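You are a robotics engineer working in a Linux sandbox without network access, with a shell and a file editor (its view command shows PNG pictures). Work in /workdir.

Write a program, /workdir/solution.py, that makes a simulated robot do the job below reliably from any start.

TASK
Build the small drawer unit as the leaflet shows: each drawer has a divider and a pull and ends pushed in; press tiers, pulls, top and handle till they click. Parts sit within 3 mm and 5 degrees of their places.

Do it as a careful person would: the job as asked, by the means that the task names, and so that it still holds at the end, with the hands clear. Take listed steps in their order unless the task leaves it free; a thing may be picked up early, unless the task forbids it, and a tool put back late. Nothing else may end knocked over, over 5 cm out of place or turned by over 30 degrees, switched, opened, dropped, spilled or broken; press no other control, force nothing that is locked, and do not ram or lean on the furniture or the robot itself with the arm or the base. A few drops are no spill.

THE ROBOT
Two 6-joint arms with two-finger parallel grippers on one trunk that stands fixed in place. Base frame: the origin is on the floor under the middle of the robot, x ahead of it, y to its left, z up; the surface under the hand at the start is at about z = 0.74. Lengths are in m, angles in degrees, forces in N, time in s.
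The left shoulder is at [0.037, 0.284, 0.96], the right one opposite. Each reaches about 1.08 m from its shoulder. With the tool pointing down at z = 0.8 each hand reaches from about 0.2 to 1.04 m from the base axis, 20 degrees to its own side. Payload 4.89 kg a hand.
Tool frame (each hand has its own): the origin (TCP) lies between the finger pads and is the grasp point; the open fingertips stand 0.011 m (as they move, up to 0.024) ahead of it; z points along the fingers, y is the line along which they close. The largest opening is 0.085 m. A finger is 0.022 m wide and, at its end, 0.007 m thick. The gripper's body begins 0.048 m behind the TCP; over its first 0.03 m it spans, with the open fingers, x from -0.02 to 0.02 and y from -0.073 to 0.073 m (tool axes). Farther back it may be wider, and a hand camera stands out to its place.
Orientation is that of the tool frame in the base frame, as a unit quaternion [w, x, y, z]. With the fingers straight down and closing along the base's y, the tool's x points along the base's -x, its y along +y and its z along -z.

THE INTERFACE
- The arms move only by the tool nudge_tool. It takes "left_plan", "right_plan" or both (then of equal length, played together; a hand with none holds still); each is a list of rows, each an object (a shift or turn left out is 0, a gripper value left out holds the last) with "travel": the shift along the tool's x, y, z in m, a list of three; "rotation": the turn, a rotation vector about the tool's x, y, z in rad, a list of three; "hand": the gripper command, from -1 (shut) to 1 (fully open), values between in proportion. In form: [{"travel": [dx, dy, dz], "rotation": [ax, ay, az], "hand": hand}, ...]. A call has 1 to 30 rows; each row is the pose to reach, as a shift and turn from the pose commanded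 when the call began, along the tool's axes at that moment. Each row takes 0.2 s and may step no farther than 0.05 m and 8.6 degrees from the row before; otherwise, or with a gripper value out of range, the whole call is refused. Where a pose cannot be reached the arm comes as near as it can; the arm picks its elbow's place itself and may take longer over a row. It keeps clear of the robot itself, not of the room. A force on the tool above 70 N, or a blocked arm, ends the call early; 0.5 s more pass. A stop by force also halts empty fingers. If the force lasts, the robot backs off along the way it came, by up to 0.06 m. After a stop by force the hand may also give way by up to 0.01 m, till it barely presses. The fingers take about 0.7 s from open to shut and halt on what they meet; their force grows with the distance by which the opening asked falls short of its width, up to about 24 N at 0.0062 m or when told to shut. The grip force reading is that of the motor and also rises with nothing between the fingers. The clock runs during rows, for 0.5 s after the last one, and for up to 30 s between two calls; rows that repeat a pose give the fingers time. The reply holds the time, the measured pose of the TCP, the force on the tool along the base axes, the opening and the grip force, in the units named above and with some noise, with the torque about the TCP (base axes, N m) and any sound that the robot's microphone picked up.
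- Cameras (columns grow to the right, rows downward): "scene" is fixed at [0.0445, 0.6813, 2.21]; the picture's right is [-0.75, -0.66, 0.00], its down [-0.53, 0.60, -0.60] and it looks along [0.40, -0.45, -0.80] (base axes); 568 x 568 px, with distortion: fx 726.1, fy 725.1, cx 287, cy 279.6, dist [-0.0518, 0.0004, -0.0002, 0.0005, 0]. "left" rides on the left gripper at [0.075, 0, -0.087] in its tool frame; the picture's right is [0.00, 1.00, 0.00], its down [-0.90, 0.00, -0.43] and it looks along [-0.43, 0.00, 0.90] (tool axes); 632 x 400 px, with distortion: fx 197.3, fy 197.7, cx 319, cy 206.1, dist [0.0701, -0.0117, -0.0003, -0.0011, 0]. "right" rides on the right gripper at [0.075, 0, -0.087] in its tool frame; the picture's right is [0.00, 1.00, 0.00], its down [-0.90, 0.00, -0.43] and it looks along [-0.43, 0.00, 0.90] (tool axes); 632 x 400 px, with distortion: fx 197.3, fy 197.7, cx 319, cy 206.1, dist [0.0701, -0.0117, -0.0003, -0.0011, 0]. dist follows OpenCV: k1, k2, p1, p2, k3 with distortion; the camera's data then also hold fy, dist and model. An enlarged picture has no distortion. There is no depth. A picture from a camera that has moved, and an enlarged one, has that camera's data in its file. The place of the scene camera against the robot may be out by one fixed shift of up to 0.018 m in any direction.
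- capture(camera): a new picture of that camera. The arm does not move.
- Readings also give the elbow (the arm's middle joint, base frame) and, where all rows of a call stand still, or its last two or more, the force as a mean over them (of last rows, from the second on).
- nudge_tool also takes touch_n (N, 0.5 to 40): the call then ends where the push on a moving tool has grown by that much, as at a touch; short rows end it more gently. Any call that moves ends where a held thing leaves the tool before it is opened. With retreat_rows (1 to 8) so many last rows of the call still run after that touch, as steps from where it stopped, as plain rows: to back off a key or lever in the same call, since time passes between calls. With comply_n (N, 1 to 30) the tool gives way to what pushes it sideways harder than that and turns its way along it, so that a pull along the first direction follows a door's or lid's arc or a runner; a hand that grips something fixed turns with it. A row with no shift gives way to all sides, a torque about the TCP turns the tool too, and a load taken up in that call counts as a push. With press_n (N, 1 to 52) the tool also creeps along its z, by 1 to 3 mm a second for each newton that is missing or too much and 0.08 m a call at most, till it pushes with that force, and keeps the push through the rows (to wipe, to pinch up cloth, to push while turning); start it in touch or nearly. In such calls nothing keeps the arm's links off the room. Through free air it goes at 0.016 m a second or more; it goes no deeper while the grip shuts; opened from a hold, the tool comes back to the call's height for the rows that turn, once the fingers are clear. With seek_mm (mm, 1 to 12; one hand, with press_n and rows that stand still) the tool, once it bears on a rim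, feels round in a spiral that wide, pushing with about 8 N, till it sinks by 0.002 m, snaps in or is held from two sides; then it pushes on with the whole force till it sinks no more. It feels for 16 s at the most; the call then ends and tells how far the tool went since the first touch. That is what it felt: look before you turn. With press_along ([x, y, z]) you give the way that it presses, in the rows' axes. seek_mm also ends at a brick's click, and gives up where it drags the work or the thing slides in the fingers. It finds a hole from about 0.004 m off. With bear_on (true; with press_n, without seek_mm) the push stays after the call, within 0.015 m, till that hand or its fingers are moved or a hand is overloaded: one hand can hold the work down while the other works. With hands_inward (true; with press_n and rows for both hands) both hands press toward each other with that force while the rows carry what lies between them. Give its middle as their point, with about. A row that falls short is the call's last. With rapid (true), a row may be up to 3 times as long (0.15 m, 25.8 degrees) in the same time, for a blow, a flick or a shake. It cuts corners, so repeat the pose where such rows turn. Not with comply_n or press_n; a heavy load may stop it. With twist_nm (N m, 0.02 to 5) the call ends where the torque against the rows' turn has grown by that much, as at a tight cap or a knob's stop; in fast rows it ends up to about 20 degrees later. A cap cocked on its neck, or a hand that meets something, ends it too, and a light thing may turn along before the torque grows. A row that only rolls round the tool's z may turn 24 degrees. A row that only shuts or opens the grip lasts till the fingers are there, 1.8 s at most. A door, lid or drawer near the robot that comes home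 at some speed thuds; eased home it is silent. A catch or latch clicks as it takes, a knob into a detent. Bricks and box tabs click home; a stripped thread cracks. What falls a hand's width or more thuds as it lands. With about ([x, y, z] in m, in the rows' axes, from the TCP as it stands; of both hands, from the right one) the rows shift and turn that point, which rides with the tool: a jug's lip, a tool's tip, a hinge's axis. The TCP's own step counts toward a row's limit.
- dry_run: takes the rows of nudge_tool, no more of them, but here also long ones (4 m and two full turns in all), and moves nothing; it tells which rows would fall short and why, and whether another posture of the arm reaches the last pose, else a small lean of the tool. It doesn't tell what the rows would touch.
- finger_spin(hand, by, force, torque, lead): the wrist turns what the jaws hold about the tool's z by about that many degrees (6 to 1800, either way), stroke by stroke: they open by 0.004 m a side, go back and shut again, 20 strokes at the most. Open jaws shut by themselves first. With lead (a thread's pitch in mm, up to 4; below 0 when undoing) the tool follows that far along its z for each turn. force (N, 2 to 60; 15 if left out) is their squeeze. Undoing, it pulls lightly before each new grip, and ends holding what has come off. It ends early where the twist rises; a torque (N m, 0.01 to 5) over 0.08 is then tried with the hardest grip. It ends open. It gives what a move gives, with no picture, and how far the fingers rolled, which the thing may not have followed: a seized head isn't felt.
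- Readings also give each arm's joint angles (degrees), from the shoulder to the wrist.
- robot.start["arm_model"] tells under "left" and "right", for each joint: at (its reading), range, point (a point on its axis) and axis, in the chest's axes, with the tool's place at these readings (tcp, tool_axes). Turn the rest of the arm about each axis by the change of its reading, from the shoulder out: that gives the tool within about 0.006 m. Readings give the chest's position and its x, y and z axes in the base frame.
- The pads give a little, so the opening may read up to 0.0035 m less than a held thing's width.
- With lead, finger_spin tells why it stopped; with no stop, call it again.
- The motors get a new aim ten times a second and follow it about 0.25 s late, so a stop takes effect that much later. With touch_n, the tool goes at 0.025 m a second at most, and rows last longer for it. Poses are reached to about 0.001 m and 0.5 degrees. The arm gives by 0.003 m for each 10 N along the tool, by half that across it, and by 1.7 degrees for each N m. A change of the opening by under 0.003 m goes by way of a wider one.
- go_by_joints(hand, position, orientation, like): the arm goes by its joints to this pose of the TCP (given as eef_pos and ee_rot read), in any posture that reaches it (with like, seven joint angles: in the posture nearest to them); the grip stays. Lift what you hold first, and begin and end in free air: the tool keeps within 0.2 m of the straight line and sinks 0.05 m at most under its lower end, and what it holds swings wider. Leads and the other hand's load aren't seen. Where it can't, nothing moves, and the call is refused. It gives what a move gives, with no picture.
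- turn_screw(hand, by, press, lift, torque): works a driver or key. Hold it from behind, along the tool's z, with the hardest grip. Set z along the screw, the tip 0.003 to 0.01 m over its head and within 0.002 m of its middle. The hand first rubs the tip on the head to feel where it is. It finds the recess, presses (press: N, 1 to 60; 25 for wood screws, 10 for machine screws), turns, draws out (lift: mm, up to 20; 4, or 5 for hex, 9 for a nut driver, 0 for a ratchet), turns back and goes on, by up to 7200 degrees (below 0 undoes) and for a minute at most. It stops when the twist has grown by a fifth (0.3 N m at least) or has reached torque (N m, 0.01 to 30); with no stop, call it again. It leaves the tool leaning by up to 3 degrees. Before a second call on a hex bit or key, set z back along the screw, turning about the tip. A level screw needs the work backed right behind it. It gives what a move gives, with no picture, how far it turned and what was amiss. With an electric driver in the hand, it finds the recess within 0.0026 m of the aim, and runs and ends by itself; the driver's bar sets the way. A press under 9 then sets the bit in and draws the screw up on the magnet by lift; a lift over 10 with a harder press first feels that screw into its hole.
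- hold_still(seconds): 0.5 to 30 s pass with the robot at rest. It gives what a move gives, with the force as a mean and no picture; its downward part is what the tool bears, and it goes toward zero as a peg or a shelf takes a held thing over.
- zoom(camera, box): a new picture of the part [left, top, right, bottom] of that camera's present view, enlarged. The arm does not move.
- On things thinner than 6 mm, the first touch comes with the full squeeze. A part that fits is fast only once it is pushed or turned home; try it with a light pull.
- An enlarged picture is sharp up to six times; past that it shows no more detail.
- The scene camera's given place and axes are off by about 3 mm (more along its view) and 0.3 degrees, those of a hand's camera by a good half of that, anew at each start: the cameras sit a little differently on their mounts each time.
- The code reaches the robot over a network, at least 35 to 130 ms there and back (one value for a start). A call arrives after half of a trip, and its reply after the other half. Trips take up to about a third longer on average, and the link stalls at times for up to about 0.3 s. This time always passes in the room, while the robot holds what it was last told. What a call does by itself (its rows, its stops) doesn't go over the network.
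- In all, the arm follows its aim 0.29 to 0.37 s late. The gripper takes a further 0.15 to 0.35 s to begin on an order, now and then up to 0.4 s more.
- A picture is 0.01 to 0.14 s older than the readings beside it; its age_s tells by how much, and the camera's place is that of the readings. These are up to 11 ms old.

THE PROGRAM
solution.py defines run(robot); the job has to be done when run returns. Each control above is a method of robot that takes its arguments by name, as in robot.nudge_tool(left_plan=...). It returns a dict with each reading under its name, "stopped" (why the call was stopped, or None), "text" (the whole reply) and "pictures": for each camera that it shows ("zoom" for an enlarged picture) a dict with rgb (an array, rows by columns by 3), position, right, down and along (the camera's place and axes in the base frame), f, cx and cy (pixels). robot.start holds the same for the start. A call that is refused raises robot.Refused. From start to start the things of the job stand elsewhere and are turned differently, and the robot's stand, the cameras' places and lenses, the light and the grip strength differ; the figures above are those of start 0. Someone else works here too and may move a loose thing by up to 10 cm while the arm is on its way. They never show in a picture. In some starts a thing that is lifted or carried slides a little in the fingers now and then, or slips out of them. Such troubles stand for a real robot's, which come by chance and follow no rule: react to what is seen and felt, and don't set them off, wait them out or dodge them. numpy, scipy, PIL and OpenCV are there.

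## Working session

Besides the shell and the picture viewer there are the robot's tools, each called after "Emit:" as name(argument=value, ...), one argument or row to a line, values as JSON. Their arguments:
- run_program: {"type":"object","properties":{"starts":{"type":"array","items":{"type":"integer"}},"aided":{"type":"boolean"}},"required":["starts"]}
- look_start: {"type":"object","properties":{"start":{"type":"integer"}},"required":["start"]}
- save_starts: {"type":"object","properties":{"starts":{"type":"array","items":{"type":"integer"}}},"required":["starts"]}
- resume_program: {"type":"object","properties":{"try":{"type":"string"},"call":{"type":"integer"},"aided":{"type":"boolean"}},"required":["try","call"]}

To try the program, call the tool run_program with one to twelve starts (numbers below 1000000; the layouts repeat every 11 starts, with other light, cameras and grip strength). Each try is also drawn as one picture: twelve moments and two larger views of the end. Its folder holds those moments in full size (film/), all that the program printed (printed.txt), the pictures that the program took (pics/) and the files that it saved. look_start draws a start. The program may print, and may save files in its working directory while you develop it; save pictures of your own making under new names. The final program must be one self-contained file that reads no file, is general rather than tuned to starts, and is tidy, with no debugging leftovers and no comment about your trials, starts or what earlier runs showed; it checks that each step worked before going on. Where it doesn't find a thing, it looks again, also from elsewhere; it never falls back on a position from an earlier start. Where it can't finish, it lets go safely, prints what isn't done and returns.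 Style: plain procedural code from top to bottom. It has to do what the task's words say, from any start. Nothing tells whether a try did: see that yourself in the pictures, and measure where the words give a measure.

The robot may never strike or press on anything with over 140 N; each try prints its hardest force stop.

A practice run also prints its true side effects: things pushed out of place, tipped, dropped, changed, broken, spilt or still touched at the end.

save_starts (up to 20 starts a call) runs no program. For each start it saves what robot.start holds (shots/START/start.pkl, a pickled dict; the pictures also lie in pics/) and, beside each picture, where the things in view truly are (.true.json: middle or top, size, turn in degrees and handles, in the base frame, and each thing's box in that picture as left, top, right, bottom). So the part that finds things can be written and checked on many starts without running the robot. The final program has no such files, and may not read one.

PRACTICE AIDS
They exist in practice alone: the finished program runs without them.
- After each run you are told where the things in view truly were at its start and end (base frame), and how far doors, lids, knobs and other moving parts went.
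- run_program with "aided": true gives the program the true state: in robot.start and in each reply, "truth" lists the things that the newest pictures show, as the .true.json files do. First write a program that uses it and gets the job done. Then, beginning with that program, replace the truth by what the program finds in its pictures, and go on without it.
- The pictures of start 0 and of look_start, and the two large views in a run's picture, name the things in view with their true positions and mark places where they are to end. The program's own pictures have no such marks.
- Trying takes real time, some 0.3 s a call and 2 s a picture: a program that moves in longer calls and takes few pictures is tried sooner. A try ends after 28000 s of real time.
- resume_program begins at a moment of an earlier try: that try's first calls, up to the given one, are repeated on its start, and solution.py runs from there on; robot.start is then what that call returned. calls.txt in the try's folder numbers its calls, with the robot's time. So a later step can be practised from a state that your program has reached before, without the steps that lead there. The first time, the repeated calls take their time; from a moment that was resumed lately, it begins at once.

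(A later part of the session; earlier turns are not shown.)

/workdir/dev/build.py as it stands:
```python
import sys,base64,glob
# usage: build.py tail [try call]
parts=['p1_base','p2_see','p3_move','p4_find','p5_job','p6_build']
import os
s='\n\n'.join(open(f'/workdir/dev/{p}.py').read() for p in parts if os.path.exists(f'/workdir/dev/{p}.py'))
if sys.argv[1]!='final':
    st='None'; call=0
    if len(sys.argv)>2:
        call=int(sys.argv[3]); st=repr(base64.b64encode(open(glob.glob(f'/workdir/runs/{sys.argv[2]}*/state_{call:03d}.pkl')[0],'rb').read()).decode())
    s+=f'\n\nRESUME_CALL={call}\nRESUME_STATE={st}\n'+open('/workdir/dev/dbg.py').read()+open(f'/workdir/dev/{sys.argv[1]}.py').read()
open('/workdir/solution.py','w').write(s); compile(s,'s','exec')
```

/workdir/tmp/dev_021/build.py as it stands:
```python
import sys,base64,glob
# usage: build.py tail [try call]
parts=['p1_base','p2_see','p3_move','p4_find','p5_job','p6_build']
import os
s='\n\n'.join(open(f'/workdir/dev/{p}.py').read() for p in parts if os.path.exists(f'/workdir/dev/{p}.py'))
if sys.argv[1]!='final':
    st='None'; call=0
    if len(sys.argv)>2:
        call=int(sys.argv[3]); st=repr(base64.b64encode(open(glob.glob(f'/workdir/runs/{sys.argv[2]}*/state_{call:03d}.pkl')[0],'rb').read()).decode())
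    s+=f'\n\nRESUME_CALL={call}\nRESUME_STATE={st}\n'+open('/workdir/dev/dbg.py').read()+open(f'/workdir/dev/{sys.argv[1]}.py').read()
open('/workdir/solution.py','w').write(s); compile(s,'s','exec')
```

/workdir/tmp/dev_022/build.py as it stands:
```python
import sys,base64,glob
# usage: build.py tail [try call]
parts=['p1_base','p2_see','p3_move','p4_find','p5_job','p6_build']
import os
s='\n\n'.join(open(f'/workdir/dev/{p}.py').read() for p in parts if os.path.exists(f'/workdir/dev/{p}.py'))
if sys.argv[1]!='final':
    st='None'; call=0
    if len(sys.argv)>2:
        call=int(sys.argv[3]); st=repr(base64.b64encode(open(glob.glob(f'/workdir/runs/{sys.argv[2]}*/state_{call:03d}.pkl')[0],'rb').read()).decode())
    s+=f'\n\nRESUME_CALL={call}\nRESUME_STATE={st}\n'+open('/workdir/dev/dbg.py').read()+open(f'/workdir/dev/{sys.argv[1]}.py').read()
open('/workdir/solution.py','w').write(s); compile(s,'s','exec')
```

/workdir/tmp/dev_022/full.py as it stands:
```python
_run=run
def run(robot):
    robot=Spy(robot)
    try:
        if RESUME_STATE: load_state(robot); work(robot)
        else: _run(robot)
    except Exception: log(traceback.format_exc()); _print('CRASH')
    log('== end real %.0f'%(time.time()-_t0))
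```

```bash
cd /workdir && cat dev/p6_build.py dev/full.py dev/off.py tmp/sum.py
```

```text
# ------------------------------------------------------------------ joining

# Where each kind of part sits on its base, and how far above that it first meets the base.
SEATS = {"drawer": (0, -0.001, 0.003), "pull": (0, -0.06957, 0.018), "divider": (0, 0.0121, 0.0024),
         "tier": (0, 0, 0.044), "tray": (0, 0, 0.044), "handle": (0, 0, 0.0043)}
RIMS = {"drawer": 0.047, "pull": 0.018, "divider": 0.034, "tier": 0.006, "tray": 0.006, "handle": 0.009}
PRESS_SPOTS = {"pull": (0, 0.006, 0.018), "tier": (0, 0, 0.003), "tray": (0, 0, 0.003), "handle": (0, 0, 0.0407)}

# Drawers and dividers go in leaning, so that one lower edge finds its wall first: that edge's x, z and the lean.
LEANING = {"drawer": [(42.5, 50, 6), (42.5, 36, 6), (46, 36, 6), (46, 36, 0), (45, 30, 0), (45, -4, 0)],
           "divider": [(40, 39, 6), (40, 28, 6), (43.2, 28, 6), (43.2, 28, 0), (42.4, 22, 0), (42.4, -4, 0)]}

# Offsets in mm at which a part is tried in turn; those that lean find their x by themselves.
SEARCH = [(0, 0), (0, 0), (0, 1), (0, -1), (1, 0), (-1, 0), (0, 1.9), (0, -1.9), (1, 1), (-1, -1), (1, -1), (-1, 1), (1.9, 0), (-1.9, 0)]
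LEANING_SEARCH = [(0, 0), (0, -0.9), (0, 0.9), (0, 0), (0, -1.8), (0, 1.8), (-1.2, -0.5), (1.2, 0.5), (-1.2, 0.9), (1.2, -0.9)]


def way_in(kind):
    """Where a part is lowered, from its seat: a drawer comes down further forward, and then slides in."""
    return pose((0, -0.02 * (kind == "drawer"), 0))


def descent(kind):
    """The poses, from its seat, through which a part is lowered."""
    edge = pose((-SHAPES[kind]["high"][0], 0, 0))
    return [pose((x * MM, 0, z * MM), turn((0, 1, 0), lean)) @ edge for x, z, lean in LEANING.get(kind, [])] or [pose(-0.002 * UP)]


def plan_joining(part, base):
    place = base["pose"] @ pose(SEATS[part["kind"]])
    places = [place, place @ pose(axes=turn(UP, 180))] if part["kind"] in SYMMETRIC else [place]
    return plan_move(part, places, 36, way_in(part["kind"]))


def insert(part, base, seat):
    """Lowers the held part onto its seat; where it lands on a rim it is lifted and tried again."""
    hand, kind = holder_of(part), part["kind"]
    entry, gate = seat @ way_in(kind), pose((RIMS[kind] + 0.005) * UP)
    travel(hand, shifted(base["pose"] @ entry @ gate, 0.022 * UP) @ inverse(part["grip"]))
    watch(OTHER[hand], [part, base])
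    for attempt, (x, y) in enumerate(LEANING_SEARCH if kind in LEANING else SEARCH):
        if attempt % 2 == 0:
            pictures = [look(hand, [part], 0.03 if kind == "pull" else 0.015), look(OTHER[hand], [part, base])]
            refit_in_hand(hand, pictures)
            if kind in TWO_FACED and attempt == 0:
                check_front(hand, pictures)
            if not follow(base, pictures):
                raise RuntimeError("the %s is not where it was" % base["name"])
            if plan_joining(part, base) is None:
                raise RuntimeError("the %s sits badly in the fingers" % part["name"])
        aim = base["pose"] @ entry @ pose((x * MM, y * MM, 0))
        clicks = world["clicks"]
        if guide(hand, [shifted(aim @ gate, 0.022 * UP * (attempt == 0)), aim @ gate], 0.004):
            raise RuntimeError("the %s was stopped above its seat" % part["name"])
        steps = [aim @ step for step in descent(kind)]
        guide(hand, steps, 0.0025, touch_n=3)
        if 0.006 < part["pose"][2, 3] - aim[2, 3] < 0.02 and kind in LEANING:
            guide(hand, steps[-1:], 0.0025, touch_n=4)
        if opening_of(hand) < 0.0007:
            raise RuntimeError("the %s has left the fingers" % part["name"])
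        height = part["pose"][2, 3] - aim[2, 3]
        if height < (0.01 if kind in LEANING else 0.0035) or world["clicks"] > clicks:
            break
        guide(hand, [shifted(part["pose"], (gate[2, 3] - height + 0.002) * UP)], 0.004)
    else:
        raise RuntimeError("the %s does not go onto its seat" % part["name"])
    if kind == "drawer":
        guide(hand, [base["pose"] @ place @ pose((0, MM, MM)) for place in (entry, seat)], touch_n=4)
    let_go(hand)


def fingertip_plan(spot, ways):
    """The best hand, and its pose, for the shut fingertips to touch a spot while they point one of the ways."""
    options = []
    for hand in HANDS:
        for axes in ways:
            tool = pose(spot - axes[:, 2] * tip_ahead(0), axes)
            near = tool @ pose(-0.012 * UP)
            cost = max(strain(hand, tool), strain(hand, shifted(near, 0.06 * UP)))
            if np.isfinite(cost) and clearance(near, 0, others_than()) > 0.003:
                distance, angle = apart(world["aim"][hand], near)
                options.append((cost + 5 * distance + angle / 200, hand, tool))
    if not options:
        raise RuntimeError("the fingertips can't get there")
    return min(options, key=lambda option: option[0])[1:]


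def press(part):
    """Presses a part down with the shut fingertips, ever harder, till it clicks."""
    hand, tool = fingertip_plan(carry(part["pose"], PRESS_SPOTS[part["kind"]]),
                                [tool_axes(yaw_of(part["pose"]) + yaw) for yaw in (0, 90, 180, 270)])
    above, clicks = shifted(tool, 0.06 * UP), world["clicks"]
    travel(hand, above, 0)
    go(hand, shifted(tool, 0.008 * UP), 0.012, touch_n=5)
    for depth in (3, 6, 10, 15, 20, 25):
        if go(hand, shifted(tool, -depth * MM * UP), 0.002) or world["clicks"] > clicks:
            break
    play({hand: straight(world["aim"][hand], shifted(tool, 0.004 * UP), 0.003) + straight(tool, above, 0.015)})
    return hand


def inspect(part, base, seat, hand):
    """Looks how a part lies on its base. Returns how far that is from its seat, in m and degrees, if it is seen."""
    pictures = [look(hand, [part], 0.03 if part["kind"] == "pull" else 0.015), look(OTHER[hand], [part, base])]
    follow(base, pictures)
    result = {"edges": -1.0}
    for height in (0, RIMS[part["kind"]]):
        place = base["pose"] @ seat @ pose(height * UP)
        if result["edges"] < 0.62:
            other = fit([dict(part, pose=place)], pictures, pose(carry(place, part["shape"]["middle"])), (1.2, 1.2, 1.5, 1.5, 1.5, 1))
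            if other["edges"] > result["edges"] + 0.04:
                result = dict(other, place=other["move"] @ place)
    if not is_sound(result, 0.35):
        return np.inf, np.inf
    mount(part, base, inverse(base["pose"]) @ result["place"])
    return apart(seat, part["seat"])


def join(part, base, plan):
    """Sets a part onto its base, presses it if it has to click, and checks how it sits."""
    hand, seat = plan["hand"], inverse(base["pose"]) @ plan["place"]
    if not holder_of(part):
        pick_up(part, plan)
    clicking, clicks = part["kind"] in PRESS_SPOTS, world["clicks"]
    insert(part, base, seat)
    distance, angle = inspect(part, base, seat, hand)
    if clicking and world["clicks"] <= clicks and distance < 0.004:
        distance, angle = inspect(part, base, seat, press(part))
    if world["clicks"] <= clicks and (distance > (0.0015 if clicking else 0.004) or angle > 4):
        part["astray"] = True
        raise RuntimeError("the %s does not sit right" % part["name"])
    part.update(placed=True, fast=clicking, astray=False)
    if part["kind"] == "drawer":
        seat = upright(*part["seat"][:2, 3], seat[2, 3], yaw_of(part["seat"]))
    mount(part, base, seat)


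def push_in(drawer):
    """Pushes a drawer home by its pull."""
    front = drawer["base"]["pose"]
    inward = front[:3, 1]
    knob = carry(drawer["pose"] @ pose(SEATS["pull"]), (0, -0.012, 0.009))
    hand, tool = fingertip_plan(knob - 0.006 * inward - 0.006 * UP,
                                [tool_axes(yaw_of(front) + 90, tilt) for tilt in (45, 55)])
    back = shifted(tool, -0.02 * inward)
    out = SEATS["drawer"][1] - drawer["seat"][1, 3]
    travel(hand, shifted(back, -0.02 * inward), 0)
    go(hand, back, 0.005)
    go(hand, shifted(tool, (out + 0.002) * inward), 0.002, touch_n=6)
    go(hand, shifted(back, -0.02 * inward), 0.005)


def drawers_out():
    """Looks at the front of the unit. Returns the drawers that are not pushed in."""
    drawers = [part for part in world["parts"] if part["kind"] == "drawer" and part["placed"]]
    pulls = [part for part in world["parts"] if part["kind"] == "pull" and part["placed"]]
    rest()
    for hand in HANDS:
        watch(hand, pulls)
    pictures = [look(hand, drawers + pulls, 0.02) for hand in HANDS]
    for drawer in drawers:
        if not follow(drawer, pictures):
            raise RuntimeError("the %s is not seen in the unit" % drawer["name"])
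    return [drawer for drawer in drawers if SEATS["drawer"][1] - drawer["seat"][1, 3] > 0.9 * MM]


# ------------------------------------------------------------------ the job

def still_to_do():
    """The leaflet's steps that are left: the name or kind of each part, and the part that it goes onto."""
    def fitted(kind, base):
        return next((part for part in world["parts"] if part["kind"] == kind and part["placed"]
                     and base is not None and part["base"] is base), None)

    steps, base = [], None
    for name in ("grey tier", "purple tier", "yellow tier", "top tray", "handle"):
        part = named(name)
        steps += [] if part["placed"] else [(name, base)]
        if part["kind"] == "tier":
            drawer = fitted("drawer", part)
            steps += [(kind, onto) for kind, onto in (("drawer", part), ("pull", drawer), ("divider", drawer))
                      if fitted(kind, onto) is None]
        base = part
    return steps


def rearrange(part, then=lambda moved: True):
    """Makes one move toward having a part where then(part) holds: parks it, passes it over, or frees it of a neighbour."""
    plan = plan_parking(part, then)
    if plan:
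        return set_down(part, plan)
    plan = plan_handover(part)
    if plan:
        return hand_over(part, plan)
    if holder_of(part):
        return lay_down(holder_of(part))
    skin = carry(part["pose"], part["shape"]["skin"])
    for other in sorted(others_than(part), key=lambda other: gap_to_parts(skin, [other], 0.06).min()):
        plan = not other["placed"] and gap_to_parts(skin, [other], 0.06).min() < 0.06 and plan_parking(other)
        if plan:
            return set_down(other, plan)
    raise RuntimeError("no hand gets at the %s" % part["name"])


def lay_foundation(grey):
    """Makes one move toward having the grey tier on a clear site."""
    if "site" not in world:
        world["site"] = choose_site()
    site = world["site"]
    if in_the_way(site):
        return rearrange(grey if holder_of(grey) else in_the_way(site)[0])
    plan = plan_move(grey, [site], rescue=grey["astray"])
    if plan is None:
        return rearrange(grey, lambda moved: plan_move(moved, [site]))
    set_down(grey, plan)
    grey["placed"] = True


def advance(wanted, base):
    """Makes one move toward the next step. What is in a hand comes first, then what has fallen."""
    parts = [part for part in others_than() if wanted in (part["name"], part["kind"]) and not part["placed"]]
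    if not parts:
        raise RuntimeError("no %s is to be seen" % wanted)
    urgent = [part for part in others_than() if holder_of(part)] or [
        part for part in others_than() if part["astray"] and (part["kind"] in STEADY or part["kind"] == wanted)]
    if urgent and all(urgent[0] is not part for part in parts):
        return rearrange(urgent[0])
    if base is None:
        return lay_foundation(parts[0])
    parts = urgent[:1] or [part for part in parts if part["base"] is base] or parts
    plans = [(plan_joining(part, base), part) for part in parts]
    if any(plan for plan, _ in plans):
        plan, part = min((each for each in plans if each[0]), key=lambda each: each[0]["cost"])
        return join(part, base, plan)
    blockers = in_the_way(named("grey tier")["pose"])
    if blockers and not urgent:
        return rearrange(blockers[0])
    return rearrange(parts[0], lambda moved: plan_joining(moved, base))


def rest():
    """Takes both hands up and out of the way."""
    for hand in sorted(HANDS, key=lambda each: -world["aim"][each][2, 3]):
        travel(hand, resting_tool(hand))


def back_off():
    """Notes what has slipped out of the fingers, and draws the hands away from whatever they are close to."""
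    for hand, part in world["held"].items():
        if part is not None:
            set_fingers(hand, 0)
            if opening_of(hand) < 0.0007:
                world["held"][hand], part["astray"] = None, True
                lose(part)
    for hand in sorted(HANDS, key=lambda each: world["held"][each] is not None):
        tool, load = tool_at(hand), world["held"][hand]
        if gap_between_arms(hand, tool, tool_at(OTHER[hand])) < 0:
            go(hand, tool @ pose(-0.1 * UP), 0.01, touch_n=20)
        elif clearance(tool, opening_of(hand), others_than(load), load) < 0.015:
            go(hand, within_reach(hand, shifted(tool, 0.06 * UP)), 0.006, touch_n=20)


def take_stock():
    """Finds out where everything is, at the start or after a step went wrong."""
    if world["calibrated"]:
        back_off()
        for hand, part in world["held"].items():
            if part is not None and (world["setbacks"] > 1 or not fingers_hold(hand, part["grasp"])):
                lay_down(hand)
        rest()
        pictures = survey()
    else:
        pictures = survey() + overview(CLOSE_VIEWS)
        calibrate(pictures, 3.0)
        for part in mounted_on(None):
            if part["pose"] is not None:
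                confirm(part, pictures)
        calibrate(pictures, 1.0)
        world["calibrated"] = True
        map_obstacles(pictures)
    for part in mounted_on(None):
        if part["pose"] is None and part["kind"] != "rack":
            hunt(part, pictures)
    if all(part["pose"] is not None for part in world["parts"]):
        map_obstacles(pictures)


def run(robot):
    begin(robot)
    list_parts()
    work(robot, True)


def work(robot, unsure):
    left = ["pushing the drawers in"]
    for _ in range(70):
        try:
            if unsure:
                take_stock()
            steps = still_to_do()
            if steps:
                advance(*steps[0])
            else:
                drawers = drawers_out()
                if not drawers:
                    left = []
                    break
                for drawer in drawers:
                    push_in(drawer)
            unsure, world["setbacks"] = False, 0
        except (RuntimeError, ValueError, robot.Refused) as trouble:
            print("Trouble:", trouble)
            unsure, world["setbacks"] = True, world["setbacks"] + 1
            if world["setbacks"] > 6:
                break
    for hand in HANDS:
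        try:
            if world["held"][hand] is not None:
                lay_down(hand)
            travel(hand, resting_tool(hand))
        except (RuntimeError, robot.Refused) as trouble:
            print("Trouble:", trouble)
    left = [name for name, _ in still_to_do()] + left
    print("Not done: " + ", ".join(left) if left else "Done.")
_run=run
def run(robot):
    robot=Spy(robot)
    try:
        if RESUME_STATE: load_state(robot); work(robot,False)
        else: _run(robot)
    except Exception: log(traceback.format_exc()); _print('CRASH')
    log('== end real %.0f'%(time.time()-_t0))
# offline helpers
import sys,pickle,json,glob,numpy as np,cv2
def load_code(*parts):
    g={}
    exec(compile(''.join(open(f'/workdir/dev/{p}.py').read()+'\n\n' for p in parts),'code','exec'),g)
    return g
def truth(s):
    t=json.load(open(f'/workdir/shots/{s%11}/pics/000_scene.true.json'))['things']
    for c in('left','right'):
        for u in json.load(open(f'/workdir/shots/{s%11}/pics/000_{c}.true.json'))['things']:
            if not any(v['name']==u['name'] and np.allclose(v['centre'],u['centre'],atol=.002) for v in t): t.append(u)
    return t
class Fake:
    def __init__(s,start): s.start=start
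def survey(g,s):
    d=pickle.load(open(f'/workdir/runs/007_start{s}/survey.pkl','rb'))
    g['begin'](Fake(d['start'])); return d['pics']
def overlay(g,pic,parts,k=2,gamma=.7):
    im=cv2.resize((255*(pic['rgb']/255.)**gamma).astype(np.uint8)[...,::-1],None,fx=k,fy=k,interpolation=cv2.INTER_CUBIC).copy()
    for part in parts:
        if part['pose'] is None: continue
        P,uv,n=g['edge_samples']([part],np.eye(4),pic,1)
        if len(P)<2: continue
        st,pl=g['edge_peaks'](pic,uv,n,3); a=(st*np.exp(-.5*(pl/.8)**2)).max(1)
        for p,o in zip(uv,a):
            cv2.circle(im,tuple(np.round(((p+.5)*k-.5)*4).astype(int)),3,(0,255,0) if o>.35 else (0,0,255),-1,cv2.LINE_AA,2)
    return im
def mont(ims,n,out='/workdir/tmp/a.png'):
    h=max(i.shape[0] for i in ims); w=max(i.shape[1] for i in ims)
    W=np.zeros((h*((len(ims)+n-1)//n),w*n,3),np.uint8)
    for j,im in enumerate(ims):
        if im.ndim==2: im=np.dstack([im]*3)
        W[h*(j//n):h*(j//n)+im.shape[0],w*(j%n):w*(j%n)+im.shape[1]]=im
    cv2.imwrite(out,W)
def plan_view(g,w,title='',extra=(),k=380):
    A=g['AREA']; h=(w['room']==0).sum(2)
    im=np.dstack([np.clip(h*3+(h>0)*40,0,255),(w['margin']>0)*70,(w['margin']>0)*70]).astype(np.uint8)
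    im=cv2.resize(im,None,fx=k*.005,fy=k*.005,interpolation=cv2.INTER_NEAREST)
    C=dict(yellow=(0,220,220),purple=(220,0,160),grey=(170,170,170),white=(255,255,255),teal=(120,220,0),wood=(0,110,200))
    def px(P): return np.round((P[:,1::-1]-(A[2],A[0]))*k*4).astype(np.int32)
    for p in list(w['parts'])+list(extra):
        if p['pose'] is None: continue
        c=C.get(p['colour'],(0,0,255))
        cv2.polylines(im,[cv2.convexHull(px(g['carry'](p['pose'],p['shape']['corners'])))],True,c,1,cv2.LINE_AA,2)
        if p['kind'] in('tier','drawer','pull'): cv2.polylines(im,[px(g['carry'](p['pose'],[(0,0,0),(0,-.04,0)]))],False,c,1,cv2.LINE_AA,2)
    for y in(-.42,.42): cv2.circle(im,tuple(map(int,px(np.array([[.06,y,0]]))[0])),int(.925*k*4),(0,160,0),1,cv2.LINE_AA,2)
    cv2.putText(im,title,(3,18),0,.6,(0,0,255),2); return im
import zlib
def state(g,path):
    w=pickle.loads(zlib.decompress(open(path,'rb').read())); g['world'].clear(); g['world'].update(w)
    for p in w['parts']: p['shape']=g['SHAPES'][p['kind']]
    rep={}
    for h in('left','right'):
        T=w['aim'][h]; q=g['Rotation'].from_matrix(T[:3,:3]).as_quat(); rep.update({h+'_eef_pos':T[:3,3],h+'_ee_rot':np.roll(q,1),h+'_force':[0,0,0],h+'_opening':w['held'][h]['grasp']['width'] if w['held'][h] else .014})
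    g['world']['reply']=w.get('last_reply',rep)
def runpic(g,f,hand,opening=.085):
    p=json.load(open(f[:-4]+'.json')); p['rgb']=cv2.imread(f)[...,::-1].copy()
    U,_,V=np.linalg.svd(np.array([p['right'],p['down'],p['along']]).T); p['given']=g['pose'](p['position'],U@V); p['hand']=hand
    p['grippers']=[(p['given']@g['inverse'](g['pose'](g['CAMERA_AT'],g['CAMERA_AXES'])),opening)]; return p

ALL=('p1_base','p2_see','p3_move','p4_find','p5_job','p6_build')
import sys,re,glob,ast
# one line per move
for d in sorted(sum((glob.glob(f'/workdir/runs/{a}*') for a in sys.argv[1:] if not a.startswith('-')),[])):
    L=open(d+'/log.txt').read().split('\n'); print('##',d.split('/')[-1],L[-2][:40]); out=[]; cur=None
    for l in L:
        if l.startswith('== state'): call=l.split()[2]
        if l.startswith(('>> advance','>> take_stock','>> push_in')): cur=dict(t='@'+call+' '+l[3:].replace('advance ','')[:50],e=[],n=0,x=''); out.append(cur)
        if cur is None: continue
        if l.startswith('>> pick_up'): a=ast.literal_eval(l[11:]); cur['t']+=' [%s %s t%d w%g]'%(a[0],a[1][0],a[3],a[5])
        m=re.match(r'  fit\d+ (.*) \[.*\] e([\d.]+) c([\d.]+)',l)
        if m: cur['e'].append((float(m[2]),float(m[3])))
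        if l.startswith('<< refit_in_hand'):
            v=ast.literal_eval(l[17:])
            if max(map(abs,v[:3]))>2.5 or max(map(abs,v[3:]))>1.5: cur['x']+=' SLID'+str(v)
        if "'touch_n': 3" in l: cur['n']+=1
        if 'heard' in l: cur['x']+=' '+l[l.index('heard:')+7:]
        if 'seek_mm' in l: cur['x']+=' SEEK'
        elif 'STOP:' in l and 'changed by as much' not in l: cur['x']+=' '+l.split()[0]+l[l.index('STOP:'):][:90]
        if l.startswith('>> press'): cur['x']+=' PRESS'
        if l.startswith('>> set_down'): cur['x']+=' down'+str([round(v) for v in ast.literal_eval(l[12:])[1][:2]])
        if l.startswith('<< inspect'): v=ast.literal_eval(l[11:])[1]; cur['x']+=' ok' if max(map(abs,v))<1.2 else ' off'+str(v)
        if l.startswith('PRINT'): cur['x']+=' !'+l[6:]
        if l.startswith('<< drawers_out'): cur['x']+=' out'+str([round(-1-v[1],1) for v in ast.literal_eval(l[15:])])
        if l.startswith('<< survey'): cur['x']+=' lost'+str([n for n,p in ast.literal_eval(l[10:]) if p is None])
    for c in out:
        plain=c['n']<=1 and c['x'].strip() in('ok','snap ok') and min(c['e'])[0]>.5
        if '-a' in sys.argv or not plain: print(c['t'],'n%d'%c['n'],'e%.2f c%.2f'%(min(c['e'])[0],min(v for _,v in c['e'])) if c['e'] else '',c['x'])
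```

```bash
cd /workdir && python dev/build.py slip && mkdir -p tmp/dev_023 && cp dev/*.py tmp/dev_023/ && nproc
```

```text
2
```

Emit:
run_program(
  starts=[1,3,4,6],
  aided=true,
)

```text
start 1: the program ran to its end; ended at 2050 s after 901 calls; force stops 0; side effects: none; picture: runs/023_start1/film.png
truly, at the start (base frame, m): grey tier middle [0.909, -0.115, 0.765], turned -79.0 degrees; frosted drawer middle [0.718, -0.18, 0.758], turned -161.0 degrees; drawer divider middle [0.855, 0.232, 0.761], turned -76.0 degrees; frosted drawer middle [0.71, -0.41, 0.758], turned 78.0 degrees; drawer divider middle [0.889, 0.24, 0.761], turned -76.0 degrees; frosted drawer middle [0.934, -0.249, 0.758], turned -87.0 degrees; drawer divider middle [0.923, 0.249, 0.761], turned -76.0 degrees; purple tier middle [0.719, 0.232, 0.765], turned -52.0 degrees; yellow tier middle [0.711, 0.026, 0.765], turned -32.0 degrees; top tray middle [0.908, 0.062, 0.748], turned 25.0 degrees; carry handle middle [0.959, 0.257, 0.767], turned -76.0 degrees; drawer pull middle [0.923, -0.393, 0.749], turned 91.0 degrees; drawer pull middle [0.863, -0.435, 0.749], turned 165.0 degrees; drawer pull middle [0.991, -0.393, 0.749], turned -9.0 degrees; boxwood sprig middle [0.667, 0.387, 0.771], turned -90.0 degrees; boxwood sprig middle [0.721, 0.387, 0.771], turned -90.0 degrees
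truly, at the end (base frame, m): grey tier middle [0.74, -0.021, 0.765], turned -90.0 degrees; frosted drawer middle [0.721, -0.195, 0.758], turned -180.0 degrees; drawer divider middle [0.855, 0.232, 0.761], turned -76.0 degrees; frosted drawer middle [0.71, -0.41, 0.758], turned 78.0 degrees; drawer divider middle [0.889, 0.24, 0.761], turned -76.0 degrees; frosted drawer middle [0.883, -0.189, 0.758], turned -89.0 degrees; drawer divider middle [0.923, 0.249, 0.761], turned -76.0 degrees; purple tier middle [0.719, 0.232, 0.765], turned -52.0 degrees; yellow tier middle [1.05, 0.328, 0.765], turned -60.0 degrees; top tray middle [0.908, 0.062, 0.748], turned 25.0 degrees; carry handle middle [0.959, 0.257, 0.767], turned -76.0 degrees; drawer pull middle [0.923, -0.393, 0.749], turned 91.0 degrees; drawer pull middle [0.863, -0.435, 0.749], turned 165.0 degrees; drawer pull middle [0.991, -0.393, 0.749], turned -9.0 degrees; boxwood sprig middle [0.667, 0.387, 0.771], turned -90.0 degrees; yellow grass sprig middle [0.667, 0.453, 0.771], turned -90.0 degrees
Trouble: the right hand was stopped on its way: the held thing left the tool
Trouble: the right hand was stopped on its way: the held thing left the tool
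Not done: drawer, pull, divider, purple tier, drawer, pull, divider, yellow tier, drawer,

start 3: the program ran to its end; ended at 696 s after 271 calls; force stops 0; side effects: none; picture: runs/023_start3/film.png
truly, at the start (base frame, m): grey tier middle [0.873, -0.08, 0.765], turned -99.0 degrees; frosted drawer middle [0.692, -0.124, 0.758], turned 155.0 degrees; drawer divider middle [0.822, 0.212, 0.761], turned -89.0 degrees; frosted drawer middle [0.879, -0.438, 0.758], turned 74.0 degrees; drawer divider middle [0.857, 0.212, 0.761], turned -89.0 degrees; frosted drawer middle [0.855, -0.294, 0.758], turned 87.0 degrees; drawer divider middle [0.892, 0.213, 0.761], turned -89.0 degrees; purple tier middle [0.71, 0.24, 0.765], turned 5.0 degrees; yellow tier middle [0.671, 0.056, 0.765], turned -15.0 degrees; top tray middle [0.852, 0.081, 0.748], turned 92.0 degrees; carry handle middle [0.929, 0.214, 0.767], turned -89.0 degrees; drawer pull middle [0.703, -0.417, 0.749], turned -56.0 degrees; drawer pull middle [0.726, -0.344, 0.749], turned -167.0 degrees; drawer pull middle [0.991, -0.318, 0.749], turned -114.0 degrees; yellow grass sprig middle [0.667, 0.453, 0.771], turned -90.0 degrees; thumb nut middle [0.667, 0.62, 0.75], turned 180.0 degrees
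truly, at the end (base frame, m): grey tier middle [0.703, 0.029, 0.765], turned -90.0 degrees; frosted drawer middle [0.701, 0.029, 0.761], turned -90.0 degrees; frosted drawer middle [0.879, -0.438, 0.758], turned 74.0 degrees; drawer divider middle [0.857, 0.212, 0.761], turned -89.0 degrees; frosted drawer middle [0.79, -0.259, 0.758], turned 136.0 degrees; drawer divider middle [0.892, 0.213, 0.761], turned -89.0 degrees; purple tier middle [0.703, 0.029, 0.809], turned -90.0 degrees; yellow tier middle [1.02, 0.33, 0.765], turned 60.0 degrees; top tray middle [0.852, 0.081, 0.748], turned 92.0 degrees; carry handle middle [0.929, 0.214, 0.767], turned -89.0 degrees; drawer pull middle [0.703, -0.417, 0.749], turned -56.0 degrees; drawer pull middle [0.631, 0.029, 0.77], turned -90.0 degrees; drawer pull middle [0.991, -0.318, 0.749], turned -114.0 degrees; boxwood sprig middle [0.667, 0.387, 0.771], turned -90.0 degrees; yellow grass sprig middle [0.667, 0.453, 0.771], turned -90.0 degrees; boxwood sprig middle [0.721, 0.387, 0.771], turned -90.0 degrees
Trouble: the pull 2 is not where it was
Trouble: the left hand was stopped on its way: the held thing left the tool
Trouble: the right hand was stopped on its way: the held thing left the tool
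Trouble: no hand gets at the drawer 3
Trouble: no hand gets at the drawer 3
Trouble: no hand gets at the drawer 3
Trouble: no hand gets at the drawer 3
Trouble: no hand gets at the drawer 3
Trouble: no hand gets at the drawer 3
Not done: drawer, pull, divider, yellow tier, drawer, pull, divider, top tray, handle, pus

start 4: the program ran to its end; ended at 5076 s after 1588 calls; force stops 0; side effects: none; picture: runs/023_start4/film.png
truly, at the start (base frame, m): grey tier middle [0.915, -0.142, 0.765], turned -105.0 degrees; frosted drawer middle [0.705, -0.255, 0.758], turned -28.0 degrees; drawer divider middle [0.867, 0.235, 0.761], turned -105.0 degrees; frosted drawer middle [0.777, -0.422, 0.758], turned -6.0 degrees; drawer divider middle [0.901, 0.226, 0.761], turned -105.0 degrees; frosted drawer middle [0.916, -0.283, 0.758], turned -86.0 degrees; drawer divider middle [0.935, 0.217, 0.761], turned -105.0 degrees; purple tier middle [0.698, 0.131, 0.765], turned -22.0 degrees; yellow tier middle [0.692, -0.075, 0.765], turned 39.0 degrees; top tray middle [0.895, 0.028, 0.748], turned 173.0 degrees; carry handle middle [0.981, 0.221, 0.776], turned -136.0 degrees; drawer pull middle [1.066, -0.31, 0.749], turned -92.0 degrees; drawer pull middle [0.898, -0.396, 0.749], turned 56.0 degrees; drawer pull middle [0.664, -0.466, 0.749], turned -36.0 degrees; boxwood sprig middle [0.667, 0.387, 0.771], turned -90.0 degrees; boxwood sprig middle [0.721, 0.387, 0.771], turned -90.0 degrees
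truly, at the end (base frame, m): grey tier middle [0.742, -0.031, 0.765], turned -90.0 degrees; frosted drawer middle [0.824, -0.24, 0.758], turned 0.0 degrees; drawer divider middle [0.867, 0.235, 0.761], turned -105.0 degrees; frosted drawer middle [0.777, -0.422, 0.758], turned -6.0 degrees; drawer divider middle [0.901, 0.226, 0.761], turned -105.0 degrees; frosted drawer middle [0.741, -0.031, 0.761], turned -90.0 degrees; drawer divider middle [0.935, 0.217, 0.761], turned -105.0 degrees; purple tier middle [0.698, 0.131, 0.765], turned -22.0 degrees; yellow tier middle [0.707, 0.285, 0.765], turned 90.0 degrees; top tray middle [0.895, 0.028, 0.748], turned 173.0 degrees; carry handle middle [0.981, 0.221, 0.776], turned -136.0 degrees; drawer pull middle [1.066, -0.31, 0.749], turned -92.0 degrees; drawer pull middle [0.671, -0.031, 0.77], turned -90.0 degrees; drawer pull middle [0.803, -0.28, 0.752], turned -33.0 degrees; boxwood sprig middle [0.667, 0.387, 0.771], turned -90.0 degrees; yellow grass sprig middle [0.667, 0.453, 0.771], turned -90.0 degrees
Trouble: the right hand was stopped on its way: the held thing left the tool
Trouble: the pull 1 is not where it was
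Trouble: the pull 1 is not where it was
Trouble: the pull 1 is not where it was
Trouble: the pull 1 is not where it was
Trouble: the right hand was stopped on its way: the held thing left the tool
Trouble: the pull 3 is not where it was
Trouble: the pull 1 is not where it was
Trouble: the pull 1 is not where it was
Trouble: the pull 1 is not where it was
Trouble: the left hand was stopped on its way: the arm fell short
Trouble: the pull 1 is not where it was
Trouble: the pull 1 is not where it was
Trouble: the pull 1 is not where it was
Trouble: the pull 1 is not where it was
Trouble: the pull 1 is not where it was
Trouble: the pull 1 is not where it was
Trouble: the pull 3 has been moved
Trouble: the pull 3 is not where it was
Trouble: the pull 3 is not where it was
Trouble: the pull 3 is not where it was
Trouble: the pull 3 is not where it was
Trouble: the pull 3 is not where it was
Trouble: the pull 3 is not where it was
Trouble: the pull 3 is not where it was
Trouble: the pull 3 is not where it was
Trouble: the pull 3 is not where it was
Trouble: the hands were stopped during the survey
Trouble: the pull 3 is not where it was
Trouble: the pull 3 is not where it was
Trouble: the pull 3 is not where it was
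Trouble: the pull 3 is not where it was
Trouble: the pull 3 is not where it was
Trouble: the pull 3 is not where it was
Trouble: the pull 3 is not where it was
Trouble: the pull 3 is not where it was
Not done: divider, purple tier, drawer, pull, divider, yellow tier, drawer, pull, divider,

start 6: the program ran to its end; ended at 1297 s after 507 calls; force stops 0; side effects: none; picture: runs/023_start6/film.png
truly, at the start (base frame, m): grey tier middle [0.883, -0.127, 0.765], turned -99.0 degrees; frosted drawer middle [0.708, -0.289, 0.758], turned -81.0 degrees; drawer divider middle [0.838, 0.203, 0.761], turned -80.0 degrees; frosted drawer middle [0.851, -0.435, 0.758], turned 81.0 degrees; drawer divider middle [0.873, 0.209, 0.761], turned -80.0 degrees; frosted drawer middle [0.923, -0.285, 0.758], turned -93.0 degrees; drawer divider middle [0.907, 0.215, 0.761], turned -80.0 degrees; purple tier middle [0.715, 0.07, 0.765], turned 73.0 degrees; yellow tier middle [0.702, -0.115, 0.765], turned 61.0 degrees; top tray middle [0.953, 0.031, 0.748], turned -95.0 degrees; carry handle middle [0.944, 0.221, 0.767], turned -80.0 degrees; drawer pull middle [0.996, -0.368, 0.749], turned 169.0 degrees; drawer pull middle [0.722, -0.445, 0.749], turned -28.0 degrees; drawer pull middle [0.661, -0.384, 0.749], turned 141.0 degrees; boxwood sprig middle [0.667, 0.387, 0.771], turned -90.0 degrees; boxwood sprig middle [0.721, 0.387, 0.771], turned -90.0 degrees
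truly, at the end (base frame, m): grey tier middle [0.744, 0.042, 0.765], turned -92.0 degrees; frosted drawer middle [0.708, -0.289, 0.758], turned -81.0 degrees; drawer divider middle [0.838, 0.203, 0.761], turned -80.0 degrees; frosted drawer middle [0.851, -0.435, 0.758], turned 81.0 degrees; drawer divider middle [0.873, 0.209, 0.761], turned -80.0 degrees; frosted drawer middle [0.738, 0.043, 0.761], turned -92.0 degrees; drawer divider middle [0.753, 0.049, 0.747], turned -22.0 degrees; purple tier middle [0.719, 0.211, 0.765], turned 90.0 degrees; yellow tier middle [0.702, -0.115, 0.765], turned 61.0 degrees; top tray middle [0.953, 0.031, 0.748], turned -95.0 degrees; carry handle middle [0.944, 0.221, 0.767], turned -80.0 degrees; drawer pull middle [0.996, -0.368, 0.749], turned 169.0 degrees; drawer pull middle [0.668, 0.045, 0.77], turned -92.0 degrees; drawer pull middle [0.854, -0.151, 0.749], turned 0.0 degrees; boxwood sprig middle [0.667, 0.387, 0.771], turned -90.0 degrees; yellow grass sprig middle [0.667, 0.453, 0.771], turned -90.0 degrees
Trouble: the left hand was stopped on its way: the held thing left the tool
Trouble: the right hand was stopped on its way: the held thing left the tool
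Trouble: the pull 1 does not go onto its seat
Trouble: the pull 1 does not go onto its seat
Trouble: the left hand was stopped on its way: the held thing left the tool
Trouble: the divider 3 is not where it was
Trouble: the divider 3 has been moved
Trouble: the divider 3 is not where it was
Trouble: the divider 3 is not where it was
Trouble: the divider 3 is not where it was
Trouble: the divider 3 is not where it was
Not done: divider, purple tier, drawer, pull, divider, yellow tier, drawer, pull, divider,
```

```bash
cd /workdir && grep -v "^#\|^  fit\|^  best" runs/023_start1/log.txt | cut -c1-260 | head -90
```

```text
== state 0 recover real 0
>> take_stock None
>> survey 
<< survey [('grey tier', [906.0, -114.0, 740.0, -79]), ('yellow tier', [708.0, 26.0, 740.0, -31]), ('purple tier', [715.0, 233.0, 740.0, -52]), ('top tray', [905.0, 63.0, 740.0, 25]), ('drawer 1', [716.0, -179.0, 740.0, -160]), ('drawer 2', [709.0, -408.0, 740
== state 21 grey tier real 197
>> advance grey tier
>> set_down ('yellow tier', [1050.0, 330.0, 739.6, 0.0, 0.0, -60.0])
>> pick_up ('yellow tier', 'left', 'tilt', 25, 'w', 3.0, [-48.0, -6.0, 44.0], 14.5)
<< refit_in_hand [-1.3, -0.3, 1.0, -0.65, 0.08, 0.03]
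<< guide [-0.5, 0.8, 0.5, -0.25, 0.11, -0.08]
<< guide [1.8, -0.8, 4.6, -0.12, 0.08, -0.06]
== state 33 grey tier real 253
>> advance grey tier
>> set_down ('grey tier', [740.0, -20.0, 739.6, 0.0, 0.0, -90.0])
>> pick_up ('grey tier', 'right', 'tilt', 5, 'w', 3.0, [48.0, 2.0, 43.0], 0.6)
PRINT DROP grey tier 0
PRINT Trouble: the right hand was stopped on its way: the held thing left the tool
  File "solution.py", line 1482, in set_down
    ~~~~~~^^^^^^^^^^^^^^^^^^^^^^^^^^^^^^^^^^^^^^^^^^^^^^^^^^^^^^^^^^
    try: return _tr(*a,**k)
  File "solution.py", line 980, in travel

== state 41 recover real 273
>> take_stock None
>> survey 
<< survey [('grey tier', None), ('yellow tier', [1051.0, 328.0, 740.0, -60]), ('purple tier', [719.0, 232.0, 740.0, -52]), ('top tray', [908.0, 62.0, 740.0, 25]), ('drawer 1', [719.0, -180.0, 740.0, -161]), ('drawer 2', [710.0, -409.0, 740.0, 78]), ('drawer 3'
== state 56 hunt grey tier real 309
>> hunt grey tier
<< likely_spots [[885.0, -85.0, 783.0], [815.0, -505.0, 903.0], [930.0, -500.0, 933.0]]
<< likely_spots [[905.0, -90.0, 763.0], [815.0, -505.0, 903.0], [930.0, -500.0, 933.0]]
<< fit_freely (0.54, 0.703314926456781)
<< hunt ([879.3, -96.8, 764.1], 'up', [-0.0, 0.0, 1.0], 'yaw', -85, 'TRUE', [('grey tier', [879.0, -97.0, 765.0], [116.0, 130.0, 50.0])])
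== state 64 grey tier real 348
>> advance grey tier
>> set_down ('grey tier', [740.0, -20.0, 739.6, 0.0, 0.0, -90.0])
>> pick_up ('grey tier', 'right', 'tilt', 0, 'w', 3.0, [48.0, 4.0, 42.0], 0.1)
<< refit_in_hand [-0.7, 0.2, -0.9, 0.47, -0.05, 0.13]
<< guide [0.1, -0.5, 0.2, 0.05, -0.13, -0.13]
<< guide [1.0, 0.4, 3.8, 0.05, -0.13, -0.13]
== state 76 drawer real 394
>> advance drawer
>> pick_up ('drawer 3', 'right', 'tilt', 0, 'w', 2.4, [0.0, -62.0, 31.0], 0.0)
PRINT DROP drawer 3 1
PRINT Trouble: the right hand was stopped on its way: the held thing left the tool
  File "solution.py", line 1627, in insert
    ~~~~~~^^^^^^^^^^^^^^^^^^^^^^^^^^^^^^^^^^^^^^^^^^^^^^^^^^^^^^^^^^^^^^^^^^^^^^^^^^^^^^^^
    try: return _tr(*a,**k)
  File "solution.py", line 980, in travel

== state 84 recover real 414
>> take_stock None
>> survey 
<< survey [('grey tier', [740.0, -21.0, 740.0, -90]), ('yellow tier', [1050.0, 328.0, 740.0, -60]), ('purple tier', [719.0, 232.0, 740.0, -52]), ('top tray', [908.0, 62.0, 740.0, 25]), ('drawer 1', [720.0, -180.0, 740.0, -161]), ('drawer 2', [711.0, -410.0, 74
== state 99 hunt drawer 3 real 448
>> hunt drawer 3
<< likely_spots [[875.0, -190.0, 743.0], [990.0, -215.0, 883.0], [990.0, -95.0, 883.0]]
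<< likely_spots [[875.0, -195.0, 743.0], [1020.0, -255.0, 813.0], [990.0, -95.0, 883.0]]
<< fit_freely (0.77, 0.7822737497174443)
<< hunt ([883.5, -188.7, 758.0], 'up', [-0.0, 0.0, -1.0], 'yaw', 100, 'TRUE', [('frosted drawer', [883.0, -189.0, 758.0], [90.0, 126.0, 36.0])])
== state 107 drawer real 506
>> advance drawer
>> set_down ('drawer 1', [720.0, -195.0, 739.6, 0.0, 0.0, 180.0])
>> pick_up ('drawer 1', 'right', 'tilt', 0, 'w', 2.4, [44.0, -10.0, 34.0], 0.6)
<< refit_in_hand [-0.5, -0.0, 1.0, -0.29, -0.36, -0.03]
<< guide [0.4, 0.4, 1.2, 0.2, 0.13, 0.19]
<< guide [-0.2, -0.0, 3.3, 0.28, 0.21, -0.3]
== state 119 drawer real 579
>> advance drawer
>> set_down ('drawer 1', [720.0, -195.0, 739.6, 0.0, 0.0, 180.0])
>> pick_up ('drawer 1', 'right', 'tilt', 0, 'w', 2.4, [0.0, -62.0, 31.0], 0.0)
<< refit_in_hand [-0.2, -0.0, 1.0, -0.17, -0.25, 0.17]
<< guide [1.2, -0.8, -0.8, -0.17, 0.14, -0.17]
<< guide [-0.6, 0.8, 3.3, -0.06, 0.14, -0.17]
== state 131 drawer real 629
>> advance drawer
>> set_down ('drawer 1', [720.0, -195.0, 739.6, 0.0, 0.0, 180.0])
>> pick_up ('drawer 1', 'right', 'tilt', 0, 'w', 2.4, [0.0, -62.0, 31.0], 0.0)
<< refit_in_hand [0.3, -0.0, 0.3, 0.01, -0.23, 0.17]
<< guide [0.2, 0.1, 0.0, 0.01, 0.11, -0.17]
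<< guide [-1.5, -0.2, 3.0, 0.01, 0.11, -0.17]
== state 143 drawer real 675
>> advance drawer
>> set_down ('drawer 1', [720.0, -195.0, 739.6, 0.0, 0.0, 180.0])
>> pick_up ('drawer 1', 'right', 'tilt', 0, 'w', 2.4, [0.0, -62.0, 31.0], 0.0)
<< refit_in_hand [1.3, 0.0, 1.4, -0.07, -0.21, 0.13]
<< guide [-0.9, -0.4, -0.6, -0.07, 0.21, -0.13]
<< guide [-0.0, -1.0, 3.2, -0.07, 0.21, -0.13]
== state 155 drawer real 719
>> advance drawer
>> set_down ('drawer 1', [720.0, -195.0, 739.6, 0.0, 0.0, 180.0])
```

```bash
cd /workdir && grep -v "^#\|^  fit\|^  best\|^<< guide" runs/023_start3/log.txt | cut -c1-300 | head -120
```

```text
== state 0 recover real 0
>> take_stock None
>> survey 
<< survey [('grey tier', [871.0, -81.0, 740.0, -99]), ('yellow tier', [670.0, 55.0, 740.0, -15]), ('purple tier', [709.0, 239.0, 740.0, 5]), ('top tray', [851.0, 79.0, 740.0, 92]), ('drawer 1', [690.0, -124.0, 740.0, 154]), ('drawer 2', [877.0, -437.0, 740.0, 74]), ('drawer 3', [853.0, -293.0, 740.0
== state 21 grey tier real 196
>> advance grey tier
>> set_down ('yellow tier', [1020.0, 330.0, 739.0, 0.0, 0.0, 60.0])
>> pick_up ('yellow tier', 'left', 'tilt', 15, 'w', 3.0, [-48.0, 10.0, 44.0], 11.4)
<< refit_in_hand [-0.2, -0.0, -0.1, -0.08, 0.03, -0.11]
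== state 33 grey tier real 253
>> advance grey tier
>> set_down ('grey tier', [700.0, 30.0, 739.0, 0.0, 0.0, -90.0])
>> pick_up ('grey tier', 'right', 'tilt', 0, 'w', 3.0, [48.0, 4.0, 42.0], 0.2)
<< refit_in_hand [0.3, 0.1, -0.2, 0.1, 0.11, 0.04]
== state 45 drawer real 283
>> advance drawer
>> pick_up ('drawer 1', 'right', 'tilt', 0, 'w', 2.4, [0.0, -62.0, 31.0], 0.3)
<< refit_in_hand [0.2, 0.1, 0.3, -0.25, 0.09, -0.01]
<< inspect ('drawer 1', [-0.5, -0.2, 0.6, -0.01, 0.19, -0.09])
== state 63 pull real 347
>> advance pull
>> pick_up ('pull 2', 'right', 'tilt', 0, 'w', 24.0, [0.0, 0.0, 27.0], 0.2)
PRINT Trouble: the pull 2 is not where it was
    return join(part, base, plan)
    pick_up(part, plan)
  File "solution.py", line 1983, in g
  File "solution.py", line 1422, in pick_up

== state 65 recover real 354
>> take_stock None
>> survey 
<< survey [('grey tier', [702.0, 30.0, 739.0, -90]), ('yellow tier', [1020.0, 330.0, 739.0, 60]), ('purple tier', [710.0, 241.0, 739.0, 5]), ('top tray', [852.0, 81.0, 739.0, 92]), ('drawer 2', [879.0, -437.0, 739.0, 74]), ('drawer 3', [855.0, -293.0, 739.0, 86]), ('pull 1', [991.0, -318.0, 739.0, -
== state 79 pull real 386
>> advance pull
>> pick_up ('pull 2', 'right', 'tilt', 0, 'w', 24.0, [0.0, 0.0, 27.0], 0.2)
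<< refit_in_hand [0.5, 0.0, -0.2, 0.22, -0.47, -0.25]
<< inspect ('pull 2', [0.1, 0.1, 1.0, -0.28, -0.08, -0.3])
== state 95 divider real 435
>> advance divider
>> pick_up ('divider 1', 'left', 'tilt', 0, 'w', 2.9, [0.0, 0.0, 38.0], 0.0)
<< refit_in_hand [-0.4, -0.0, 0.0, -0.11, 0.33, 0.08]
<< inspect ('divider 1', [0.3, 0.1, 0.3, -0.22, 0.05, -0.02])
== state 111 purple tier real 501
>> advance purple tier
>> pick_up ('purple tier', 'left', 'tilt', 0, 'w', 3.0, [48.0, 4.0, 42.0], 0.4)
PRINT DROP purple tier 1
PRINT Trouble: the left hand was stopped on its way: the held thing left the tool
  File "solution.py", line 1627, in insert
    ~~~~~~^^^^^^^^^^^^^^^^^^^^^^^^^^^^^^^^^^^^^^^^^^^^^^^^^^^^^^^^^^^^^^^^^^^^^^^^^^^^^^^^
    try: return _tr(*a,**k)
  File "solution.py", line 980, in travel

== state 120 recover real 525
>> take_stock None
>> survey 
<< survey [('grey tier', [702.0, 29.0, 739.0, -90]), ('yellow tier', [1020.0, 330.0, 739.0, 60]), ('purple tier', None), ('top tray', [852.0, 81.0, 739.0, 92]), ('drawer 2', [879.0, -438.0, 739.0, 74]), ('drawer 3', [855.0, -294.0, 739.0, 87]), ('pull 1', [991.0, -318.0, 739.0, -114]), ('pull 3', [7
== state 135 hunt purple tier real 563
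>> hunt purple tier
<< likely_spots [[705.0, 215.0, 742.0], [690.0, 325.0, 932.0], [690.0, 105.0, 932.0]]
<< likely_spots [[705.0, 215.0, 742.0], [670.0, 320.0, 772.0], [640.0, 125.0, 742.0]]
<< fit_freely (0.55, 0.7350946193334024)
<< hunt ([706.8, 216.2, 763.5], 'up', [0.0, 0.0, 1.0], 'yaw', -7, 'TRUE', [('purple tier', [706.0, 216.0, 765.0], [116.0, 130.0, 50.0])])
== state 143 purple tier real 645
>> advance purple tier
>> pick_up ('purple tier', 'left', 'tilt', 0, 'w', 3.0, [48.0, 4.0, 42.0], 0.3)
<< refit_in_hand [0.5, 0.1, -0.3, -0.82, 0.2, -0.01]
<< inspect ('purple tier', [-0.3, -0.4, 1.1, -0.02, -0.19, 0.04])
>> press purple tier
<< inspect ('purple tier', [0.4, -0.1, 0.3, 0.08, -0.01, -0.12])
== state 166 drawer real 742
>> advance drawer
>> pick_up ('drawer 3', 'right', 'tilt', 0, 'w', 2.4, [0.0, -62.0, 31.0], 0.4)
PRINT DROP drawer 3 6
PRINT Trouble: the right hand was stopped on its way: the held thing left the tool
  File "solution.py", line 1627, in insert
    ~~~~~~^^^^^^^^^^^^^^^^^^^^^^^^^^^^^^^^^^^^^^^^^^^^^^^^^^^^^^^^^^^^^^^^^^^^^^^^^^^^^^^^
    try: return _tr(*a,**k)
  File "solution.py", line 980, in travel

== state 175 recover real 777
>> take_stock None
>> survey 
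<< survey [('grey tier', [703.0, 30.0, 739.0, -90]), ('yellow tier', [1021.0, 330.0, 739.0, 60]), ('top tray', [852.0, 81.0, 739.0, 92]), ('drawer 2', [880.0, -437.0, 739.0, 74]), ('drawer 3', None), ('pull 1', [991.0, -318.0, 739.0, -114]), ('pull 3', [703.0, -417.0, 739.0, -56]), ('rack', [822.0, 
== state 190 hunt drawer 3 real 822
>> hunt drawer 3
<< likely_spots [[805.0, -245.0, 742.0], [975.0, -35.0, 902.0], [1015.0, -150.0, 842.0]]
<< likely_spots [[790.0, -245.0, 742.0], [975.0, -35.0, 902.0], [1015.0, -150.0, 842.0]]
<< fit_freely (0.72, 0.8384381331123633)
<< hunt ([789.6, -258.3, 757.8], 'up', [-0.0, -0.0, -1.0], 'yaw', 105, 'TRUE', [('frosted drawer', [790.0, -259.0, 758.0], [90.0, 126.0, 36.0])])
== state 199 drawer real 902
>> advance drawer
PRINT Trouble: no hand gets at the drawer 3
    advance(*steps[0])
  File "solution.py", line 1983, in g
  File "solution.py", line 1826, in advance
  File "solution.py", line 1790, in rearrange

== state 199 recover real 918
>> take_stock None
>> survey 
<< survey [('grey tier', [703.0, 29.0, 739.0, -90]), ('yellow tier', [1021.0, 330.0, 739.0, 60]), ('top tray', [852.0, 81.0, 739.0, 92]), ('drawer 2', [880.0, -437.0, 739.0, 74]), ('drawer 3', [790.0, -258.0, 776.0, -75]), ('pull 1', [991.0, -318.0, 739.0, -114]), ('pull 3', [703.0, -417.0, 739.0, -
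== state 213 drawer real 1000
>> advance drawer
PRINT Trouble: no hand gets at the drawer 3
    advance(*steps[0])
  File "solution.py", line 1983, in g
  File "solution.py", line 1826, in advance
  File "solution.py", line 1790, in rearrange

== state 213 recover real 1010
>> take_stock None
>> survey 
<< survey [('grey tier', [703.0, 30.0, 739.0, -90]), ('yellow tier', [1020.0, 330.0, 739.0, 60]), ('top tray', [852.0, 81.0, 739.0, 92]), ('drawer 2', [879.0, -437.0, 739.0, 74]), ('drawer 3', [789.0, -258.0, 776.0, -75]), ('pull 1', [991.0, -318.0, 739.0, -114]), ('pull 3', [703.0, -417.0, 739.0, -
== state 227 drawer real 1076
>> advance drawer
PRINT Trouble: no hand gets at the drawer 3
    advance(*steps[0])
  File "solution.py", line 1983, in g
  File "solution.py", line 1826, in advance
  File "solution.py", line 1790, in rearrange
```

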